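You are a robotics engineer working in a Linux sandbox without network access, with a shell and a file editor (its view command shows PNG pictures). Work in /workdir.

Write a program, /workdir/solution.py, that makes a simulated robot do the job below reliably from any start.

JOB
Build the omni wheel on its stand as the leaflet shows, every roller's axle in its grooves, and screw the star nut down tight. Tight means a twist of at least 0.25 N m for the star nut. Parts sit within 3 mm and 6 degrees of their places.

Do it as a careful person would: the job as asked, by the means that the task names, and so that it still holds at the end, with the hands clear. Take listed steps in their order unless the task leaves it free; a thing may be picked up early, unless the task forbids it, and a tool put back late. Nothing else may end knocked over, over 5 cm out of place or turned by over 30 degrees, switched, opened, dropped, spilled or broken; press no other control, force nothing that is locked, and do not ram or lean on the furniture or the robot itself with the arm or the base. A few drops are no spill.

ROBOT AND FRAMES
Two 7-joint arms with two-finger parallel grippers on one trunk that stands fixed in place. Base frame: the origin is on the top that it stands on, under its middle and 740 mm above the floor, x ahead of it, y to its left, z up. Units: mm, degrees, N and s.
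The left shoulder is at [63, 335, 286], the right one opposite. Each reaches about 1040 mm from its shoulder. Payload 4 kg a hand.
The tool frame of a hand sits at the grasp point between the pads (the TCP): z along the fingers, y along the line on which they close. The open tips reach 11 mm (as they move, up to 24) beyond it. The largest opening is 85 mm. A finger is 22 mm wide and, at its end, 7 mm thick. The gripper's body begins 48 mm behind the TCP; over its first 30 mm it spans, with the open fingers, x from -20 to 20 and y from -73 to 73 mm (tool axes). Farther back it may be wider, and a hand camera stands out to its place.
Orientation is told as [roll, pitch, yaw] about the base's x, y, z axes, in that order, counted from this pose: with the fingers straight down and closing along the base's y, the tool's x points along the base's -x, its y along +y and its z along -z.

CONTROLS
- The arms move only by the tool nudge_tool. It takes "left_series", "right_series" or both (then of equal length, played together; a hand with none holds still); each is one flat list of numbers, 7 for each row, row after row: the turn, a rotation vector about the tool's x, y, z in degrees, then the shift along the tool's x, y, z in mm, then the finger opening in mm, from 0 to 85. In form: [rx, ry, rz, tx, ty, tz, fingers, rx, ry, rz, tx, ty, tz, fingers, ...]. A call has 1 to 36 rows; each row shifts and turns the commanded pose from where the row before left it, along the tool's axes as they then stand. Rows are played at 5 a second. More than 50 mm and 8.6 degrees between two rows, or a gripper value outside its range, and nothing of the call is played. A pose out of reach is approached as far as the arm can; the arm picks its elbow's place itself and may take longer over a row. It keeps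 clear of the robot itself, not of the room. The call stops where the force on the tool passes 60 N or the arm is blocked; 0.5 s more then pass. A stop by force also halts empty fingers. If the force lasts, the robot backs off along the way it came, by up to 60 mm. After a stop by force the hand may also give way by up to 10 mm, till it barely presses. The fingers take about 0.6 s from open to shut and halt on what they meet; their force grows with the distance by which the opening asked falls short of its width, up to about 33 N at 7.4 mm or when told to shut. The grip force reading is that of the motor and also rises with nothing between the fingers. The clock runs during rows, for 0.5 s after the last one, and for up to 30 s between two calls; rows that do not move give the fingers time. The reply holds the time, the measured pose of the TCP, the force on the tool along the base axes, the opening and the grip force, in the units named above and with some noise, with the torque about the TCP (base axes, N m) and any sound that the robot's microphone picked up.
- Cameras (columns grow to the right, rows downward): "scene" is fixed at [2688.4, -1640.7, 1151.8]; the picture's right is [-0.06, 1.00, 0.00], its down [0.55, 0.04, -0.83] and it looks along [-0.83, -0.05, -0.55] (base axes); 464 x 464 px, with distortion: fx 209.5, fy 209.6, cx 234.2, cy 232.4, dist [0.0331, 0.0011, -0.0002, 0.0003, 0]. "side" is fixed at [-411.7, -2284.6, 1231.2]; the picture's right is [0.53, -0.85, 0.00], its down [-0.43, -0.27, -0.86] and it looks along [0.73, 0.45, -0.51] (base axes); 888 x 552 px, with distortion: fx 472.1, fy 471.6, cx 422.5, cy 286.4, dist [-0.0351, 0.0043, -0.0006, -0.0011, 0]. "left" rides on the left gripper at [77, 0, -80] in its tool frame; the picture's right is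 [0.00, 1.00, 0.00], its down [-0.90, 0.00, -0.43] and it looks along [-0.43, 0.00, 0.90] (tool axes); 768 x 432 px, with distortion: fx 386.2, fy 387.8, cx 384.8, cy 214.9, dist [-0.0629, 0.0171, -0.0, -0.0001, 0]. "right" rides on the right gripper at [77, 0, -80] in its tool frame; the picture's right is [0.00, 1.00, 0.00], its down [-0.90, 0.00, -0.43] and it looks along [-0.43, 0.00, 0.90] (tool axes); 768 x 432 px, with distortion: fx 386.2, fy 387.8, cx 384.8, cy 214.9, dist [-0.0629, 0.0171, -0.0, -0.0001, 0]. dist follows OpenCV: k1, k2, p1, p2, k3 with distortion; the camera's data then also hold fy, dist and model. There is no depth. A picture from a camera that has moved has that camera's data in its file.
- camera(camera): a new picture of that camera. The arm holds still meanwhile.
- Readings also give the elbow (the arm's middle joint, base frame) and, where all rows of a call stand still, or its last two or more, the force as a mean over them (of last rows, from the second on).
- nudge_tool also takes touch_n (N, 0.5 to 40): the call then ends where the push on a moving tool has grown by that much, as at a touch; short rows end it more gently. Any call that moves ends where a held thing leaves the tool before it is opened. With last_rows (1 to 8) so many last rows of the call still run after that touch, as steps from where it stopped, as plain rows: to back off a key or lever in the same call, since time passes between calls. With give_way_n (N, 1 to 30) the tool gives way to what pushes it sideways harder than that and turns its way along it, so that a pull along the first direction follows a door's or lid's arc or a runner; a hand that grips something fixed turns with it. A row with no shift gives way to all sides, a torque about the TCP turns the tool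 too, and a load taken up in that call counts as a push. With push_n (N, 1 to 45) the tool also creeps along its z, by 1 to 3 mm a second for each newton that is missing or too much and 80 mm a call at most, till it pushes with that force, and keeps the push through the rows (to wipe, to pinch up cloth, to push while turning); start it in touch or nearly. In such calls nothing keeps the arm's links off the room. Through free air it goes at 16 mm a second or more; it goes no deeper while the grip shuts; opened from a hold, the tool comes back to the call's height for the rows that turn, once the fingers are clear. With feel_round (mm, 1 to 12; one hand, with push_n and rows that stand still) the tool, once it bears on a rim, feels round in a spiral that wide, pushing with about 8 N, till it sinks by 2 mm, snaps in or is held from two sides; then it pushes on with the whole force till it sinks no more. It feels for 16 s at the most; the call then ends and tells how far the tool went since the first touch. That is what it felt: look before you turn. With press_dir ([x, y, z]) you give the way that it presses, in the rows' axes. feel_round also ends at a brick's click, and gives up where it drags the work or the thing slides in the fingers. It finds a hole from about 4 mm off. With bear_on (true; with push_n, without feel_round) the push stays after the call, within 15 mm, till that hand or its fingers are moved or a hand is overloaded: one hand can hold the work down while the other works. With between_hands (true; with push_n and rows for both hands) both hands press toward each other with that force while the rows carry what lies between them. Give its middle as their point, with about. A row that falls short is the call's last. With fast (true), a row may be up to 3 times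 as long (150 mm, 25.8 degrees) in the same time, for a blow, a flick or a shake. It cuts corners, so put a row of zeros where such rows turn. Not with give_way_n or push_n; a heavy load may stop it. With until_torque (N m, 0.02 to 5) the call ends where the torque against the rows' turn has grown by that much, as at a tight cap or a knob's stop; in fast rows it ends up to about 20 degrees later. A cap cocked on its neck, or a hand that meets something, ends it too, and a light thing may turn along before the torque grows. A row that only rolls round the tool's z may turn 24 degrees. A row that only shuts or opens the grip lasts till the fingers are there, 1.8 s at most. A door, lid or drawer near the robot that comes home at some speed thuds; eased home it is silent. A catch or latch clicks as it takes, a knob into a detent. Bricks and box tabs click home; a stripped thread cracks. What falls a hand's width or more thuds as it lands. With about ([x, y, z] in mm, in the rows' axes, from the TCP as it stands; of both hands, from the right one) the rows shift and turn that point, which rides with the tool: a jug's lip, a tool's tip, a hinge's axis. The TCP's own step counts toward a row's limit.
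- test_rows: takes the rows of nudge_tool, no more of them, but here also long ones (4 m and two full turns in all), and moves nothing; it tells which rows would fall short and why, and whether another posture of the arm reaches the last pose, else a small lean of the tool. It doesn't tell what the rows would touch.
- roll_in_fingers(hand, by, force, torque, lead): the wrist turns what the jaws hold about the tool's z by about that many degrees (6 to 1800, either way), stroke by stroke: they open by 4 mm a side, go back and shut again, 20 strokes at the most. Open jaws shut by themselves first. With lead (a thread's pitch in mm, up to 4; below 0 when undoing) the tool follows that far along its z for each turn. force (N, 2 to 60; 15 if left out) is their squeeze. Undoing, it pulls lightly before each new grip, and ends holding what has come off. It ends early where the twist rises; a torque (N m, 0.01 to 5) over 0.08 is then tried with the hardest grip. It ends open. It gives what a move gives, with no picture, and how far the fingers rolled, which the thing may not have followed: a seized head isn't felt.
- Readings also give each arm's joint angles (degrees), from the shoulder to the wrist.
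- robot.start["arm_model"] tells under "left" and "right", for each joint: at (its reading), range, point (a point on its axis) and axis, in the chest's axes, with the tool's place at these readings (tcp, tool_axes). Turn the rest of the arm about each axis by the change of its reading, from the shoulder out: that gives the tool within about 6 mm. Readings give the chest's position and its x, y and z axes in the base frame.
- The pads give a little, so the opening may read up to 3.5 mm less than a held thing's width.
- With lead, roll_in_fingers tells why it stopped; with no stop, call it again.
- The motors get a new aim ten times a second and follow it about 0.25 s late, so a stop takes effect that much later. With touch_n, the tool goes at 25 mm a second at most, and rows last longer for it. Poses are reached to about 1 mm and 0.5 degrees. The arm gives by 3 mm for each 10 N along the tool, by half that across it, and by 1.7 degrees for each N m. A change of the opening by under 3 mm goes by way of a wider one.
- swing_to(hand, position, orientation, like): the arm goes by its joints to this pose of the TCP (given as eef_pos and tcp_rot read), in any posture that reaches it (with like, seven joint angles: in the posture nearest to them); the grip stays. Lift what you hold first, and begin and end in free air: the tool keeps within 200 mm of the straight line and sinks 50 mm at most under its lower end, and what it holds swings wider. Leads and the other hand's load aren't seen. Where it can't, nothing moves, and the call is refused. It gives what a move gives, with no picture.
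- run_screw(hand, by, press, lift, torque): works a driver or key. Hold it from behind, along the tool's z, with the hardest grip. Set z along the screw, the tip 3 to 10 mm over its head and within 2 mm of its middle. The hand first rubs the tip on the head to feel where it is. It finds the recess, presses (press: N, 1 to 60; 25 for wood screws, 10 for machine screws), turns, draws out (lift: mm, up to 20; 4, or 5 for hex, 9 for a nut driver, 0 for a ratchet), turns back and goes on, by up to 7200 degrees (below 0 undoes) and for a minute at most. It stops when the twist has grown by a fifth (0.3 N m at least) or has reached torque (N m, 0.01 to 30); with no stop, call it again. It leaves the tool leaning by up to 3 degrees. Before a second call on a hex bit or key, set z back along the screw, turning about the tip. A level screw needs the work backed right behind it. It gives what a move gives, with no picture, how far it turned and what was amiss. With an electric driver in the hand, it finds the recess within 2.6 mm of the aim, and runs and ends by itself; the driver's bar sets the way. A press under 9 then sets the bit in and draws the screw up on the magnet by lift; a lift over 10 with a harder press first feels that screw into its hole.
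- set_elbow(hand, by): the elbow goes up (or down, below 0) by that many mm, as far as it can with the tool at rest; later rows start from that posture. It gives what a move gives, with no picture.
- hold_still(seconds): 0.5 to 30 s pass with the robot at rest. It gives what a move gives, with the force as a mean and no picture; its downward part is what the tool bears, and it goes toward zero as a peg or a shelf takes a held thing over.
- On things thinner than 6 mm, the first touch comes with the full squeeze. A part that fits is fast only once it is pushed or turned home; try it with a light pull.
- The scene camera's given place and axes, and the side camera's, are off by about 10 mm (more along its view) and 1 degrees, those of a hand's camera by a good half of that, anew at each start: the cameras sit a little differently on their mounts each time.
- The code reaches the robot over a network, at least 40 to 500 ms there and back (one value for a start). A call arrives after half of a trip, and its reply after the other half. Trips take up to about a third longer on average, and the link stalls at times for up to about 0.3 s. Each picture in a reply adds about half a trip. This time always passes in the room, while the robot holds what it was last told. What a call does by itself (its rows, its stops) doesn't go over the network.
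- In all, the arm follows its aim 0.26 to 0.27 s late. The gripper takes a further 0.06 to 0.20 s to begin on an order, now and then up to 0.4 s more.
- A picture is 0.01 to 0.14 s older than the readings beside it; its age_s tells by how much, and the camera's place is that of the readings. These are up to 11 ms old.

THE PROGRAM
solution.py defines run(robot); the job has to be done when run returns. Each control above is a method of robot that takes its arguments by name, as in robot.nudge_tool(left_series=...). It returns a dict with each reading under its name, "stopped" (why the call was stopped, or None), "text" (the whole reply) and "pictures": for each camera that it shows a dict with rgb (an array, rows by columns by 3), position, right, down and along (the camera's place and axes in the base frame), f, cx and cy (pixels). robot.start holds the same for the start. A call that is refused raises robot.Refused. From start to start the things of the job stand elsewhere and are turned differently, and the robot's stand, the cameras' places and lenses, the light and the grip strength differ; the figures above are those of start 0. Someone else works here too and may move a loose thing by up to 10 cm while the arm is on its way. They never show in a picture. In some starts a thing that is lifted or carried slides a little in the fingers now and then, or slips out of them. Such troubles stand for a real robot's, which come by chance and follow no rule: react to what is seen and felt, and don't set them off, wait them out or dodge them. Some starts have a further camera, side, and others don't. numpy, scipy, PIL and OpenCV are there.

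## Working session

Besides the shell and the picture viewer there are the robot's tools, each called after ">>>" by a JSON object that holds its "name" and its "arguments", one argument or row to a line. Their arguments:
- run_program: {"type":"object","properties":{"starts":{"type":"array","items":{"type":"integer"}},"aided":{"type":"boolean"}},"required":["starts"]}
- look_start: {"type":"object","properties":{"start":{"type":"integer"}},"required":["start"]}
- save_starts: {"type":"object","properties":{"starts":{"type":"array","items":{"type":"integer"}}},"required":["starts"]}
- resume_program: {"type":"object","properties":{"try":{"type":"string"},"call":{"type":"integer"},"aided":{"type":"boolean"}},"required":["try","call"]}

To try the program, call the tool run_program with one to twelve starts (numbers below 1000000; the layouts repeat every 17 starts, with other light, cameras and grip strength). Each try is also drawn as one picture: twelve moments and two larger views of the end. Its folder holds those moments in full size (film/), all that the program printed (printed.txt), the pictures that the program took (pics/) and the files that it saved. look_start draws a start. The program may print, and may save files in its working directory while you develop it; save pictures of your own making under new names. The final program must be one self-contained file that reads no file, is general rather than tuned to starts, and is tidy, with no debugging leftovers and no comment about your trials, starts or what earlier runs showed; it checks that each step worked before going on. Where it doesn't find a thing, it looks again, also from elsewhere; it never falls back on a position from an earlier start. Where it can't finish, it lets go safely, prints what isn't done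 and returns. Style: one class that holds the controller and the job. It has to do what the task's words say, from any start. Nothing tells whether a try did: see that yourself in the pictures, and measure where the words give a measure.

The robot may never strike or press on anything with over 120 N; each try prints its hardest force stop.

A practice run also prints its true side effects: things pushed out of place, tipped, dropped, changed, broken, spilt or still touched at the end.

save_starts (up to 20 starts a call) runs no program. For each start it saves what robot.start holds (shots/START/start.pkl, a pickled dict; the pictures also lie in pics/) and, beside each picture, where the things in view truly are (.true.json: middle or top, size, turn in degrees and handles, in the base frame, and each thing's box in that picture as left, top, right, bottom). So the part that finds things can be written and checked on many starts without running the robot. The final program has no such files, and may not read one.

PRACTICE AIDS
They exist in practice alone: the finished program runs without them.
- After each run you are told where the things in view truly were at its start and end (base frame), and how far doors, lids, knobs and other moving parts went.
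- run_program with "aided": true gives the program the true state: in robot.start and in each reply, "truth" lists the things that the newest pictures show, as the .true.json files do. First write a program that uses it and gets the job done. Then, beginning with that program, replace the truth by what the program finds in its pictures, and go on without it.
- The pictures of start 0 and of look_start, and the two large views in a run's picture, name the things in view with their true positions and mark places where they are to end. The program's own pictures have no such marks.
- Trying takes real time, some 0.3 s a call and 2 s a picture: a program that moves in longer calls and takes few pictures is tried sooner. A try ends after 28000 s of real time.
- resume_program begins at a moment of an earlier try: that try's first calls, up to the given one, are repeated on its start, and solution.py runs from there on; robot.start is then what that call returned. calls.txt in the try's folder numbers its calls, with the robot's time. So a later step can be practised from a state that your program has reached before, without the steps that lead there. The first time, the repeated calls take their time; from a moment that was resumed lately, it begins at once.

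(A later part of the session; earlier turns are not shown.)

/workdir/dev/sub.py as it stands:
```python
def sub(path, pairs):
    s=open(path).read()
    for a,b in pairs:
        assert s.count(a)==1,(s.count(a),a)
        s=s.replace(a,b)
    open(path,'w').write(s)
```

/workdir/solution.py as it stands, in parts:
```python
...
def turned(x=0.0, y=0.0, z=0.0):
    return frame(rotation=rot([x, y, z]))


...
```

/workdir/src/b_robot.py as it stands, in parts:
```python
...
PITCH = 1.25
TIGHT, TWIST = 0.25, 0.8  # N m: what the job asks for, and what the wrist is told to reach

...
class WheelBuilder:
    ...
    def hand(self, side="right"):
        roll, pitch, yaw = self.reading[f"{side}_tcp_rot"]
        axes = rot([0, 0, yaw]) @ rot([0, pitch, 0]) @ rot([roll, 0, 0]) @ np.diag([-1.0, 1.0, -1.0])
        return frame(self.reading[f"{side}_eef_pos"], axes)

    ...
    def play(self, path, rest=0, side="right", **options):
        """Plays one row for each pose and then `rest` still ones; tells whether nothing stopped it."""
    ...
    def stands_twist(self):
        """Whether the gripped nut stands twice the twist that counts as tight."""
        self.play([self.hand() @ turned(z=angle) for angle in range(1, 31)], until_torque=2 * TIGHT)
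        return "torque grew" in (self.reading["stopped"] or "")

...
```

```bash
cd /workdir && cat src/a_vision.py; cat mk.py
```

```text
"""Builds the omni wheel on its stand with the right arm and its hand camera.

Parts are located by fitting their edges to pictures. Poses are 4 x 4 matrices in the base
frame; lengths are in mm and angles in degrees.
"""
from contextlib import suppress
from itertools import product
from types import SimpleNamespace as Record

import cv2
import numpy as np

UP = np.array([0.0, 0.0, 1.0])


# ---------------------------------------------------------------- geometry

def rot(vector):
    return cv2.Rodrigues(np.radians(np.asarray(vector, float)))[0]


def rot_vector(matrix):
    return np.degrees(cv2.Rodrigues(np.ascontiguousarray(matrix[:3, :3]))[0].ravel())


def frame(position=(0, 0, 0), rotation=np.eye(3)):
    pose = np.eye(4)
    pose[:3, :3], pose[:3, 3] = rotation, position
    return pose


def turned(x=0.0, y=0.0, z=0.0):
    return frame(rotation=rot([x, y, z]))


def nudged(step):
    return frame(step[:3], rot(step[3:6]))


def raised(pose, height):
    return frame(UP * height) @ pose


def at_height(pose, z):
    return raised(pose, z - pose[2, 3])


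def inv(pose):
    return frame(-pose[:3, :3].T @ pose[:3, 3], pose[:3, :3].T)


def put(pose, points):
    return points @ pose[:3, :3].T + pose[:3, 3]


def norm(vectors):
    return np.linalg.norm(vectors, axis=-1)


def unit(vectors):
    return vectors / (norm(vectors)[..., None] + 1e-12)


def wrap(angle, period=360.0):
    return (angle + period / 2) % period - period / 2


def heading(vector):
    return np.degrees(np.arctan2(vector[1], vector[0]))


def angle_between(a, b):
    return np.degrees(np.arccos(np.clip(unit(a) @ unit(b), -1, 1)))


def tilt(pose):
    return angle_between(pose[:3, 2], UP)


def gap(a, b):
    """Distance and angle between two poses."""
    return norm(a[:3, 3] - b[:3, 3]), norm(rot_vector(inv(a) @ b))


def levelled(pose):
    return frame(pose[:3, 3], rot([0, 0, heading(pose[:3, 1]) - 90]))


# ---------------------------------------------------------------- shapes of the parts

def ring(radius, count=72):
    angles = np.linspace(0, 2 * np.pi, count, endpoint=False)
    return np.c_[np.cos(angles), np.sin(angles)] * np.reshape(radius, (-1, 1))


def square(half):
    return np.array([[1, 1], [-1, 1], [-1, -1], [1, -1]]) * float(half)


def plate_outline(turn, grooves):
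    """Four roller pockets, the first facing `turn`, with or without the axle grooves."""
    side = [(29.2, 11.7), (32.6, 23.35)]
    if grooves:
        side += [(42.0, 23.35), (42.0, 32.0), (50.35, 32.0), (50.35, 23.35)]
    side = np.array(side)
    arc = np.radians(np.linspace(22.5, 67.5, 13))
    quarter = np.vstack([side[::-1] * [1, -1], [[28.1, 0]], side,
                         np.c_[np.cos(arc), np.sin(arc)] * 60.95])
    return np.vstack([quarter @ rot([0, 0, turn + 90 * k])[:2, :2].T for k in range(4)])


def prism_edges(outline, low, high, faces=("top", "bottom", "walls"), spacing=2.5):
    """Edge samples as rows of point, tangent, two face normals and a flag for smooth edges."""
    sides = np.roll(outline, -1, axis=0) - outline
    along = np.c_[unit(sides), np.zeros(len(sides))]
    out = np.cross(along, UP)
    rows = []

    def shares(length):
        count = max(1, round(length / spacing))
        return (np.arange(count) + 0.5) / count

    for i, corner in enumerate(outline):
        for face, z, normal in (("top", high, UP), ("bottom", low, -UP)):
            if face in faces:
                rows += [[*(corner + s * sides[i]), z, *along[i], *out[i], *normal, 0]
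                         for s in shares(norm(sides[i]))]
        if "walls" in faces and np.cross(along[i - 1], along[i])[2] > 1e-6:
            smooth = along[i - 1] @ along[i] > 0.85
            rows += [[*corner, low + s * (high - low), *UP, *out[i - 1], *out[i], smooth]
                     for s in shares(high - low)]
    return np.array(rows, float).reshape(-1, 13)


def layered(layers):
    """Tells which points lie in a stack of layers, each (low, high, outline, holes...)."""
    cell = 0.25
    half = max(abs(layer[2]).max() for layer in layers) + 1
    size = int(2 * half / cell) + 2
    levels = sorted({z for layer in layers for z in layer[:2]})
    filled = np.zeros((len(levels) + 1, size, size), bool)
    for low, high, *outlines in layers:
        polygons = [np.round((o + half) / cell * 16).astype(np.int32) for o in outlines]
        mask = cv2.fillPoly(np.zeros((size, size), np.uint8), polygons, 1, shift=4)
        filled[levels.index(low) + 1:levels.index(high) + 1] |= mask > 0

    def inside(points):
        ij = np.clip(np.round((points[..., :2] + half) / cell).astype(int), 0, size - 1)
        return filled[np.searchsorted(levels, points[..., 2]), ij[..., 1], ij[..., 0]]
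    return inside


def shape(name, edges, inside, outline, level, flips=(), **more):
    """A part's edges and volume; `outline` is what it looks like from above, at `level`.

    Its `sides` are the part as it should lie and, for a plate, overturned with the same outline on top.
    """
    edges = np.vstack(edges)
    return Record(name=name, points=edges[:, :3], tangents=edges[:, 3:6], face_a=edges[:, 6:9],
                  face_b=edges[:, 9:12], smooth=edges[:, 12] > 0, inside=inside, level=level,
                  outline=prism_edges(outline, 0, 0, ("top",), 1.0), sides=[frame(), *flips], **more)


def plate_shape(name, colour, height, decks, stagger=0):
    """A plate made of decks (low, high, outline, grooved outline or None) round the square hole."""
    hole = square(6.3)[::-1]
    edges, layers = [prism_edges(hole, 0, height, ("top", "bottom"))], []
    for low, high, outline, grooved in decks:
        if grooved is None:
            edges.append(prism_edges(outline, low, high))
            layers.append((low, high, outline, hole))
        else:
            edges += [prism_edges(grooved, low, high, ("top",)),
                      prism_edges(outline, low, high, ("bottom", "walls"))]
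            layers += [(low, high - 7, outline, hole), (high - 7, high, grooved, hole)]
    _, level, outline, grooved = [deck for deck in decks if abs(deck[2]).max() > 50][-1]
    flip = frame(UP * level) @ turned(z=stagger) @ turned(x=180)
    return shape(name, edges, layered(layers), outline if grooved is None else grooved, level, [flip],
                 colour=colour, period=90, core=24, radius=61, height=height)


def stand_shape():
    layers = [(0, 14, square(69.9)), (14, 35.6, ring(15.6)), (35.6, 41.1, ring(24.95)),
              (41.1, 116.2, square(6)), (116.2, 137.5, ring(3.6, 24))]
    faces = [("top", "walls"), ("walls",), ("top", "bottom", "walls"), ("walls",), ("top", "walls")]
    edges = [prism_edges(outline, low, high, f) for (low, high, outline), f in zip(layers, faces)]
    return shape("stand", edges, layered(layers), square(70), 14,
                 colour="grey", period=90, core=60, radius=99, height=14)


def nut_shape():
    angles = np.linspace(0, 2 * np.pi, 96, endpoint=False)
    star, hole = ring(19.3 + 2.94 * np.cos(6 * angles), 96), ring(4.6, 24)[::-1]
    edges = [prism_edges(star, 6, 18.7), prism_edges(hole, 0, 18.7, ("top",))]
    return shape("star nut", edges, layered([(6, 18.7, star, hole)]), star, 17,
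                 colour="black", period=60, core=14, radius=23, height=19)


def roller_shape():
    """A barrel on an axle along y, with its origin in the middle."""
    def girth(y):
        return np.where(abs(y) <= 21.7, 16.3 - 4.0 * (y / 21.7) ** 2, 3.0)

    def inside(points):
        return (abs(points[..., 1]) < 31) & (norm(points[..., ::2]) < girth(points[..., 1]))

    def round_at(angles, y):
        return np.c_[np.cos(angles), np.full(len(angles), y), np.sin(angles)]

    angles, half_step = np.linspace(0, 2 * np.pi, 72, endpoint=False), np.pi / 72
    stub = np.linspace(23.5, 29.5, 5)
    edges = []
    for y in np.r_[np.linspace(-20, 20, 27), stub, -stub]:
        slope = (girth(y + 0.5) - girth(y - 0.5))
        edges.append(np.c_[round_at(angles, y / girth(y)) * girth(y),
                           unit(round_at(angles, 0) * slope + [0, 1, 0]),
                           unit(round_at(angles - half_step, -slope)),
                           unit(round_at(angles + half_step, -slope)), np.ones(72)])
    for end in (-1, 1):
        edges.append(np.c_[round_at(angles, 0) * girth(21.7) + [0, 21.7 * end, 0],
                           round_at(angles + np.pi / 2, 0), unit(round_at(angles, 0.37 * end)),
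                           np.tile([0, end, 0, 1], (72, 1))][::2])
    ys = np.linspace(-21.7, 21.7, 9)
    outline = np.vstack([np.c_[girth(ys), ys], np.c_[-girth(ys), -ys]])
    return shape("roller", edges, inside, outline, 0,
                 colour="black", period=180, core=12, radius=32, height=16)


STAND, NUT, ROLLER = stand_shape(), nut_shape(), roller_shape()
BOTTOM = plate_shape("orange plate", "orange", 18,
                     [(0, 17.9, plate_outline(0, False), plate_outline(0, True))])
MIDDLE = plate_shape("white plate", "white", 36,
                     [(0, 14.45, plate_outline(0, False), None),
                      (14.45, 35.95, plate_outline(45, False), plate_outline(45, True))], stagger=45)
TOP = plate_shape("yellow plate", "yellow", 23.45,
                  [(0, 11.45, plate_outline(45, False), None), (11.45, 23.45, ring(18.95), None)])


def finger_reach(opening):
    """How far the finger tips stand beyond the TCP; they swing forward as they close."""
    return np.sqrt(57.5 ** 2 - (opening / 2 - 5.7) ** 2) - 33.2


def finger_boxes(opening):
    """Both fingers with their links, as (low corner, high corner) in the tool frame."""
    tip, half = finger_reach(opening), opening / 2
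    boxes = [((-11, half, tip - 38), (11, half + 8, tip)),
             ((-11, half, tip - 38), (11, half + 14, tip - 18)),
             ((-19, half - 4, -80), (19, min(half + 34, 73), tip - 36))]
    boxes += [((low[0], -high[1], low[2]), (high[0], -low[1], high[2])) for low, high in boxes]
    return np.array(boxes, float)


# ---------------------------------------------------------------- pictures

def make_view(picture, hand, opening):
    u, _, vt = np.linalg.svd(np.array([picture[k] for k in ("right", "down", "along")]).T)
    image = cv2.GaussianBlur(np.asarray(picture["rgb"], np.float32)[..., :3], (0, 0), 0.7)
    return Record(image=image, pose=frame(picture["position"], u @ vt), hand=hand, opening=opening,
                  focal=np.array([picture["f"], picture.get("fy", picture["f"])]),
                  centre=np.array([picture["cx"], picture["cy"]]),
                  lens=np.array(picture.get("dist", np.zeros(5)), float), field=None)


def project(view, points):
    """Pixels of points given in the camera's frame."""
    depth = np.maximum(points[..., 2], 1.0)
    x, y = np.clip(points[..., 0] / depth, -1.8, 1.8), np.clip(points[..., 1] / depth, -1.8, 1.8)
    k1, k2, p1, p2, k3 = view.lens
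    r2 = x * x + y * y
    gain = 1 + r2 * (k1 + r2 * (k2 + r2 * k3))
    return np.stack([x * gain + 2 * p1 * x * y + p2 * (r2 + 2 * x * x),
                     y * gain + p1 * (r2 + 2 * y * y) + 2 * p2 * x * y], -1) * view.focal + view.centre


def in_sight(view, camera, points, margin):
    """Which points are inside the picture and not behind a finger grown by `margin`."""
    pixels = project(view, put(inv(camera), points))
    clear = np.all((pixels > 5) & (pixels < np.array(view.image.shape[1::-1]) - 6), axis=-1)
    eye = (inv(view.hand) @ camera)[:3, 3]
    rays = put(inv(view.hand), points) - eye + 1e-9
    for low, high in finger_boxes(view.opening):
        a, b = (low - margin - eye) / rays, (high + margin - eye) / rays
        enter, leave = np.minimum(a, b).max(-1), np.maximum(a, b).min(-1)
        clear &= ~((enter < leave) & (enter < 1) & (leave > 0))
    return clear


def facing_edges(part, pose, camera):
    """Indices of the edge samples turned towards the camera, and all samples' lines of sight."""
    sight = unit((inv(pose) @ camera)[:3, 3] - part.points)
    a, b = (sight * part.face_a).sum(1), (sight * part.face_b).sum(1)
    return np.flatnonzero(np.where(part.smooth, a * b < 0, np.maximum(a, b) > 0.1)), sight


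def visible_edges(part, pose, view, camera, others):
    """Indices of the edge samples that should show; `others` are (part, pose) that may hide them."""
    index, sight = facing_edges(part, pose, camera)
    index = index[in_sight(view, camera, put(pose, part.points[index]), 1.5)]
    start = part.points[index] + 0.5 * unit(part.face_a[index] + part.face_b[index])
    steps = np.r_[np.arange(0.5, 12, 0.8), np.arange(12, 170, 2.5)]
    rays = start[:, None] + sight[index][:, None] * steps[:, None]
    hidden = part.inside(rays).any(1)
    for other, other_pose in others:
        hidden |= other.inside(put(inv(other_pose) @ pose, rays)).any(1)
    return index[~hidden]


def direction_field(image, contrast, blur):
    """Doubled-angle unit vectors across the edges of a picture; faint edges count for less."""
    dx = cv2.Sobel(image, cv2.CV_32F, 1, 0, scale=0.125)
    dy = cv2.Sobel(image, cv2.CV_32F, 0, 1, scale=0.125)
    xx, yy, xy = (dx * dx).sum(2), (dy * dy).sum(2), (dx * dy).sum(2)
    strength = xx + yy
    scale = strength + contrast ** 2 + 0.15 * cv2.dilate(strength, np.ones((5, 5), np.uint8))
    return cv2.GaussianBlur(np.dstack([(xx - yy) / scale, 2 * xy / scale]), (0, 0), blur)


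def doubled(normals):
    return np.c_[normals[:, 0] ** 2 - normals[:, 1] ** 2, 2 * normals[:, 0] * normals[:, 1]]


def best_shift(view, pixels, normals, reach):
    """The shift in the picture that lays the most samples on edges of their direction."""
    if view.field is None:
        view.field = direction_field(view.image, 4.0, 1.5)
    span = np.arange(-reach, reach + 1, 2)
    shifts = np.stack(np.meshgrid(span, span), -1).reshape(-1, 2)
    some = slice(None, None, len(pixels) // 300 + 1)
    at = np.clip(np.round(pixels[some][None] + shifts[:, None]).astype(int),
                 0, np.array(view.image.shape[1::-1]) - 1)
    score = (view.field[at[..., 1], at[..., 0]] * doubled(normals[some])).sum(2).mean(1)
    return shifts[np.argmax(score - 0.05 * norm(shifts) / reach)]


def match_edges(part, index, in_camera, view, reach, slack=0):
    """Looks across each sample for an edge within `reach` pixels, after a shift of up to `slack`."""
    points = part.points[index]
    pixels = project(view, put(in_camera, points))
    along = unit(project(view, put(in_camera, points + 0.1 * part.tangents[index])) - pixels)
    normals = along[:, ::-1] * [-1, 1]
    if slack:
        pixels = pixels + best_shift(view, pixels, normals, slack)
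    offsets = np.arange(-reach - 1.5, reach + 1.51, 0.5)
    profile = 0
    for aside in (-1.5, 0, 1.5):
        at = (pixels + aside * along)[:, None] + offsets[:, None] * normals[:, None]
        profile = profile + cv2.remap(view.image, at.astype(np.float32), None, cv2.INTER_CUBIC,
                                      borderMode=cv2.BORDER_REPLICATE) / 3
    slope = norm(profile[:, 4:] - profile[:, :-4]) / 2
    offsets, middle = offsets[3:-3], slope[:, 1:-1]
    peaks = (middle >= slope[:, :-2]) & (middle > slope[:, 2:]) & (middle > 2.0)
    score = peaks * np.sqrt(middle) / (1 + (offsets / (0.6 * reach)) ** 2)
    rows, best = np.arange(len(index)), score.argmax(1)
    before, peak, after = (slope[rows, best + k] for k in range(3))
    offset = offsets[best] + 0.25 * (before - after) / np.minimum(before - 2 * peak + after, -1e-6)
    found = score[rows, best] > 0
    return Record(points=points[found], normals=normals[found],
                  pixels=(pixels + offset[:, None] * normals)[found],
                  weights=np.minimum(peak[found] / 12, 1))


def fit(part, guess, spread, views, mount, others=(), slack=0, reach=8, mount_spread=None):
    """Fits a part's pose to the edges in the views, and with `mount_spread` the camera mount too.

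    `spread` says how far the guess may be off along and about the part's axes. The result's
    support is the share of the expected edges that the worst view shows in their place; `shown`
    is the share of its edges that nothing hides in the last view.
    """
    free = 6 if mount_spread is None else 12
    stiffness = 1 / np.r_[spread, np.ones(6) if mount_spread is None else mount_spread][:free] ** 2
    state = np.zeros(12)

    def placed(view, values):
        return inv(view.pose @ mount @ nudged(values[6:])) @ guess @ nudged(values)

    def misfit(view, edges, values):
        pixels = project(view, put(placed(view, values), edges.points))
        return ((pixels - edges.pixels) * edges.normals).sum(1)

    for width in np.round(np.geomspace(reach, 2.5, 7) * 2) / 2:
        matches = []
        for view in views:
            camera = view.pose @ mount @ nudged(state[6:])
            index = visible_edges(part, guess @ nudged(state), view, camera, others)
            if len(index) < 15:
                return Record(pose=guess, mount=mount, support=0.0, shown=0.0)
            edges = match_edges(part, index, placed(view, state), view, width, slack)
            matches.append((view, edges, len(index)))
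        for round_ in range(3):
            matrix, vector = np.diag(stiffness), -stiffness * state[:free]
            for view, edges, count in matches:
                errors = misfit(view, edges, state)
                slopes = np.stack([misfit(view, edges, state + step) - errors
                                   for step in np.eye(12)[:free] * 1e-3], 1) * 1e3
                soft = width / 4 + (slack if round_ == 0 else 0)
                weights = edges.weights / (1 + (errors / soft) ** 2) * min(1, 100 / count) * 8 / width
                matrix += slopes.T @ (slopes * weights[:, None])
                vector -= slopes.T @ (weights * errors)
            state[:free] += np.linalg.solve(matrix, vector)
        slack = 0
    support = min((abs(misfit(view, edges, state)) < 1.0).sum() / count
                  for view, edges, count in matches)
    pose = guess @ nudged(state)
    return Record(pose=pose, mount=mount @ nudged(state[6:]), support=support,
                  shown=len(index) / len(facing_edges(part, pose, camera)[0]))


def plan_image(view, camera, area, level, cell):
    """The picture as seen from straight above at one height, and which of its pixels count."""
    x, y = np.meshgrid(np.arange(*area[0], cell), np.arange(*area[1], cell))
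    points = np.dstack([x, y, np.full(x.shape, level)]).astype(float)
    blur = 0.4 * cell * view.focal[0] / max(camera[2, 3] - level, 60)
    pixels = project(view, put(inv(camera), points)).astype(np.float32)
    image = cv2.remap(cv2.GaussianBlur(view.image, (0, 0), blur), pixels, None, cv2.INTER_LINEAR,
                      borderMode=cv2.BORDER_REPLICATE)
    seen = in_sight(view, camera, points[::4, ::4], 2.0).repeat(4, 0).repeat(4, 1)
    return image, seen[:x.shape[0], :x.shape[1]], points


def bench_colour(view, area):
    """The bench top's colour, taken from the brighter half of a wide view."""
    image, seen, _ = plan_image(view, view.pose, area, 0, 4)
    pixels = image[seen] + 1
    return np.median(pixels[pixels.min(1) >= np.median(pixels.min(1))], axis=0)


def has_colour(image, colour, bench):
    """Pixels of a part's colour, judged against the colour of the grey bench top."""
    red, green, blue = np.moveaxis((image + 1) / bench, -1, 0)
    most, least = np.maximum(np.maximum(red, green), blue), np.minimum(np.minimum(red, green), blue)
    warm, reddish = (red > 1.7 * blue) & (red > green), green < 0.6 * red + 0.4 * blue
    neutral = (blue < 1.35 * red + 0.02) & (red < 1.5 * blue + 0.02)
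    return {"orange": warm & reddish,
            "yellow": warm & ~reddish,
            "white": (least > 0.65) & (least > 0.75 * most),
            "grey": (most < 0.85) & (least > 0.7 * most),
            "black": neutral & (most < 0.65),
            "neutral": neutral}[colour]


def colour_share(part, pose, view, camera, bench):
    """How much of the middle of a part at `pose` shows the part's colour."""
    flat = np.vstack([ring(part.core * share, 24) for share in (0.5, 0.7, 0.9)])
    points = put(pose, np.c_[flat, np.full(len(flat), part.level)])
    points = points[in_sight(view, camera, points, 1.0)]
    columns, rows = np.round(project(view, put(inv(camera), points))).astype(int).T
    return has_colour(view.image[rows, columns], part.colour, bench).sum() / max(len(points), 20)


def spot(part, view, camera, area, base, bench, count):
    """Likely poses, best first, of a part that lies about level with its origin at height `base`."""
    cell = 2 if part.radius > 40 else 1
    image, seen, points = plan_image(view, camera, area, base + part.level, cell)
    colour = "neutral" if part is NUT else part.colour  # glare can make the nut as light as the bench
    coloured = (has_colour(image, colour, bench) & seen).astype(np.float32)
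    coloured = cv2.blur(coloured, (int(1.6 * part.core / cell),) * 2) > 0.55
    if not coloured.any():
        return []
    half = int(part.radius / cell) + 2
    crop = tuple(slice(max(i.min() - half, 0), i.max() + half) for i in np.nonzero(coloured))
    field = (direction_field(image, 3.0, 1.0) * seen[..., None])[crop]
    best, best_turn = np.full(field.shape[:2], -1.0), np.zeros(field.shape[:2])
    for turn in np.arange(0, part.period, min(6, 240 / part.radius)):
        spin = rot([0, 0, turn])
        at = np.round(part.outline[:, :3] @ spin.T / cell).astype(int) + half
        kernel = np.zeros((2 * half + 1, 2 * half + 1, 2), np.float32)
        np.add.at(kernel, (at[:, 1], at[:, 0]), doubled(part.outline[:, 6:9] @ spin.T) / len(at))
        score = sum(cv2.filter2D(field[..., k], -1, kernel[..., k], borderType=cv2.BORDER_CONSTANT)
                    for k in range(2))
        best_turn[score > best] = turn
        best = np.maximum(best, score)
    best[~coloured[crop]] = -1
    poses = []
    while len(poses) < count and best.max() > 0.12:
        at = np.unravel_index(best.argmax(), best.shape)
        poses.append(frame([*points[crop][at][:2], base], rot([0, 0, best_turn[at]])))
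        cv2.circle(best, (int(at[1]), int(at[0])), 2 * min(part.core, 20) // cell, -1, -1)
    return poses
"""mk.py final | dev [experiment.py [run call]...]"""
import sys,pickle,base64,glob,re
s=open('src/a_vision.py').read()+open('src/b_robot.py').read()
if sys.argv[1]!='final':
    s+=open('dev/tail.py').read()
    if len(sys.argv)>2: s+=open(sys.argv[2]).read()
    saved={}
    for run,c in zip(sys.argv[3::2],sys.argv[4::2]):
        f=sorted(glob.glob(f'runs/{run}*/**/log.pkl',recursive=True))[0]; c=int(c)
        t=[float(l.split()[1]) for l in open(f.replace('log.pkl','calls.txt')) if l.split()[0]==str(c)][0]
        saved[t]=(c,base64.b64encode(pickle.load(open(f,'rb'))[1][c]))
    if saved: s+=f"\nSTATE={saved!r}\n"
compile(s,'solution.py','exec'); open('solution.py','w').write(s)
```

```bash
cd /workdir && python3 - <<'E'
import sys; sys.path.insert(0,'dev')
from sub import sub
sub('src/b_robot.py',[
("TIGHT, TWIST = 0.25, 0.8  # N m: what the job asks for, and what the wrist is told to reach",
 "TWIST, PROOF_TWIST = 0.7, 0.4  # N m, to tighten and to test the nut; 0.25 counts as tight"),
('''        """Whether the gripped nut stands twice the twist that counts as tight."""
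        self.play([self.hand() @ turned(z=angle) for angle in range(1, 31)], until_torque=2 * TIGHT)''',
 '''        """Whether the gripped nut, turned on slowly, stands the proof twist."""
        self.play([self.hand() @ turned(z=angle) for angle in range(1, 31)], until_torque=PROOF_TWIST)'''),
])
E
python3 mk.py final && awk 'length>110' solution.py; python3 -m pyflakes solution.py 2>&1 | head; grep -n "TIGHT" dev/tail.py; sed -n 520,545p src/b_robot.py; cat dev/tail.py; python3 mk.py dev
```

```text
python3.13: No module named pyflakes
        return abs(self.width() - grip.width) < grip.doubt

    def grasp(self, item, grip):
        """Takes hold of a part from the stand-off and lifts it; tells whether it is in the hand."""
        part, grasp, on_post = item.part, item.pose @ grip.pose, self.off_axis(item.pose) < 10
        holds = self.close_on(grasp, grip)
        in_hand, start = inv(self.hand()) @ item.pose, self.hand()
        if holds:
            self.feel(raised(start, STUD_TOP + 8 - item.pose[2, 3] if on_post else 10), 15)
            self.play([], rest=3)
            if part is ROLLER and self.force()[2] < -1.8:  # too heavy: its cradle has come along
                holds = False
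                self.feel(start, 5)
        if not holds or self.width() < 3:
            self.set_fingers(grip.opening)
            self.move(backed(grasp, STAND_OFF))
            return False
        if part is ROLLER and not grip.detours:
            in_hand = frame(in_hand[:3, 3] * [1, 0, 1], FINGERS_DOWN)
        if part.colour != "black" and tilt(item.pose) < 3 and self.off_axis(item.pose) > 150:
            self.vacant.append(levelled(item.pose))
        self.held = Record(part=part, grip=grip, pose=in_hand, width=self.width(), firm=True)
        self.forget([other for other in self.loose if other is item or other.part is part is not ROLLER])
        self.lift(40 if on_post else STAND_OFF)
        if not grip.detours:
            self.check_hold(self.look())


# ---- development tail
import pickle, time, traceback, base64, sys
np.set_printoptions(precision=1, suppress=True, linewidth=200)
LOG = []; N = [0]; OUT = open('log.txt', 'w')
def say(*a): print(*a, file=OUT, flush=True)
def P(p): return f"{p[:3,3]} h{heading(p[:3,0]):.1f} t{min(tilt(p),180-tilt(p)):.1f}"
class Spy:
    def __init__(s, r): s.r = r; s.start = r.start; s.Refused = r.Refused
    def __getattr__(s, k):
        f = getattr(s.r, k)
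        def g(**kw):
            try: r = f(**kw); N[0] += 1
            except s.Refused as e: say(f"!! Refused {k} {e} {kw if k == 'swing_to' else ''} (call {N[0]})"); raise
            if k != 'camera' and 'right_eef_pos' in r:
                ex = [l for l in r['text'].split('\n') if not l.startswith(('t:', 'left_', 'right_', 'chest', "right joints allow", "left joints allow"))]
                o = {a: b for a, b in kw.items() if 'series' not in a and k != 'swing_to'}
                n = len(kw.get('right_series', kw.get('left_series', []))) // 7
                say(f"  {N[0]} {k[:5]}{n} {o or ''} t{r['t']} {r['right_eef_pos']} {r['right_tcp_rot']} F{r['right_wrist_force']} M{r['right_moment']} w{r['right_grip_width']} q{np.round(r['right_joint angles']).astype(int).tolist()}", r['stopped'] or '', ex or '')
            else: say(f"  {N[0]} {k}", r['text'][:200] if k != 'camera' else '')
            return r
        return g
_fit = fit
def fit(part, guess, spread, views, mount, others=(), *a, **k):
    r = _fit(part, guess, spread, views, mount, others, *a, **k)
    d = inv(guess) @ r.pose
    if r.support > .55 or a[:1] != (0,): say(f"    fit {part.name} {P(r.pose)} d{d[:3,3]}{rot_vector(d)} s{r.support:.2f}" + (f" mount {r.mount[:3,3]} {rot_vector(r.mount).round(2).tolist()}" if 'mount_spread' in k else ''))
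    LOG.append(dict(n=views[-1].n, first=(views[0].n, views[0].hand, views[0].opening), part=part.name, guess=guess, pose=r.pose, mount=r.mount, support=r.support, hand=views[-1].hand, opening=views[-1].opening, spread=spread, others=[(o.name, p) for o, p in others], a=a))
    return r
_look = WheelBuilder.look
def look(self):
    v = _look(self); v.n = N[0]; return v
WheelBuilder.look = look
PARTS = {p.name: p for p in (STAND, BOTTOM, MIDDLE, TOP, NUT, ROLLER)}
def freeze(b):
    def f(i): return None if i is None else {**vars(i), 'part': i.part.name}
    return dict(mount=b.mount, bench=b.bench, stand=b.stand, held=f(b.held), loose=[f(i) for i in b.loose], built=[f(i) for i in b.built], opening=dict(b.opening), camera_on_hand=b.camera_on_hand, shoulder=b.shoulder, links=b.links, vacant=list(b.vacant), failed=list(b.failed))
def thaw(robot, s):
    b = WheelBuilder.__new__(WheelBuilder); b.robot = robot; b.reading = robot.start
    def f(i): return None if i is None else Record(**{**i, 'part': PARTS[i['part']]})
    b.failed = []; vars(b).update(s); b.held = f(s['held']); b.loose = [f(i) for i in s['loose']]; b.built = [f(i) for i in s['built']]
    return b
STATES = {}
def traced(name):
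    f = getattr(WheelBuilder, name)
    def g(self, *a, **k):
        say(f"{name} {[getattr(x, 'name', None) or getattr(getattr(x, 'part', None), 'name', None) or (x if np.isscalar(x) else '') for x in a]} at call {N[0]}")
        STATES[N[0]] = pickle.dumps(freeze(self))
        try: r = f(self, *a, **k)
        except (Mishap, Unfinished) as e:
            if not hasattr(e, 'said'): e.said = say(f"!! {type(e).__name__} {e} (call {N[0]})")
            raise
        if isinstance(r, (bool, np.bool_)): say(f"{name} -> {r}")
        if name.startswith(('see_', 'touch_')) and r is None: say(f"!! {name} -> None (call {N[0]})")
        return r
    setattr(WheelBuilder, name, g)
for _n in dir(WheelBuilder):
    if _n.startswith(('add_', 'find_', 'survey', 'search', 'fetch', 'grasp', 'let_go', 'thread', 'lay_', 'touch_', 'tighten', 'free_', 'set_down', 'see_', 'follow_')): traced(_n)
_run = run
def run(robot):
    t = time.time(); c = time.process_time()
    try:
        if STATE:
            N[0], state = STATE[min(STATE, key=lambda t: abs(t - robot.start['t']))]; main(thaw(Spy(robot), pickle.loads(base64.b64decode(state))))
        elif main: main(WheelBuilder(Spy(robot)))
        else: _run(Spy(robot))
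    except Exception: print(traceback.format_exc()[-1500:]); say(traceback.format_exc())
    pickle.dump((LOG, STATES), open('log.pkl', 'wb')); print('calls', N[0], 'real', round(time.time() - t), 'cpu', round(time.process_time() - c))
main = STATE = None
```

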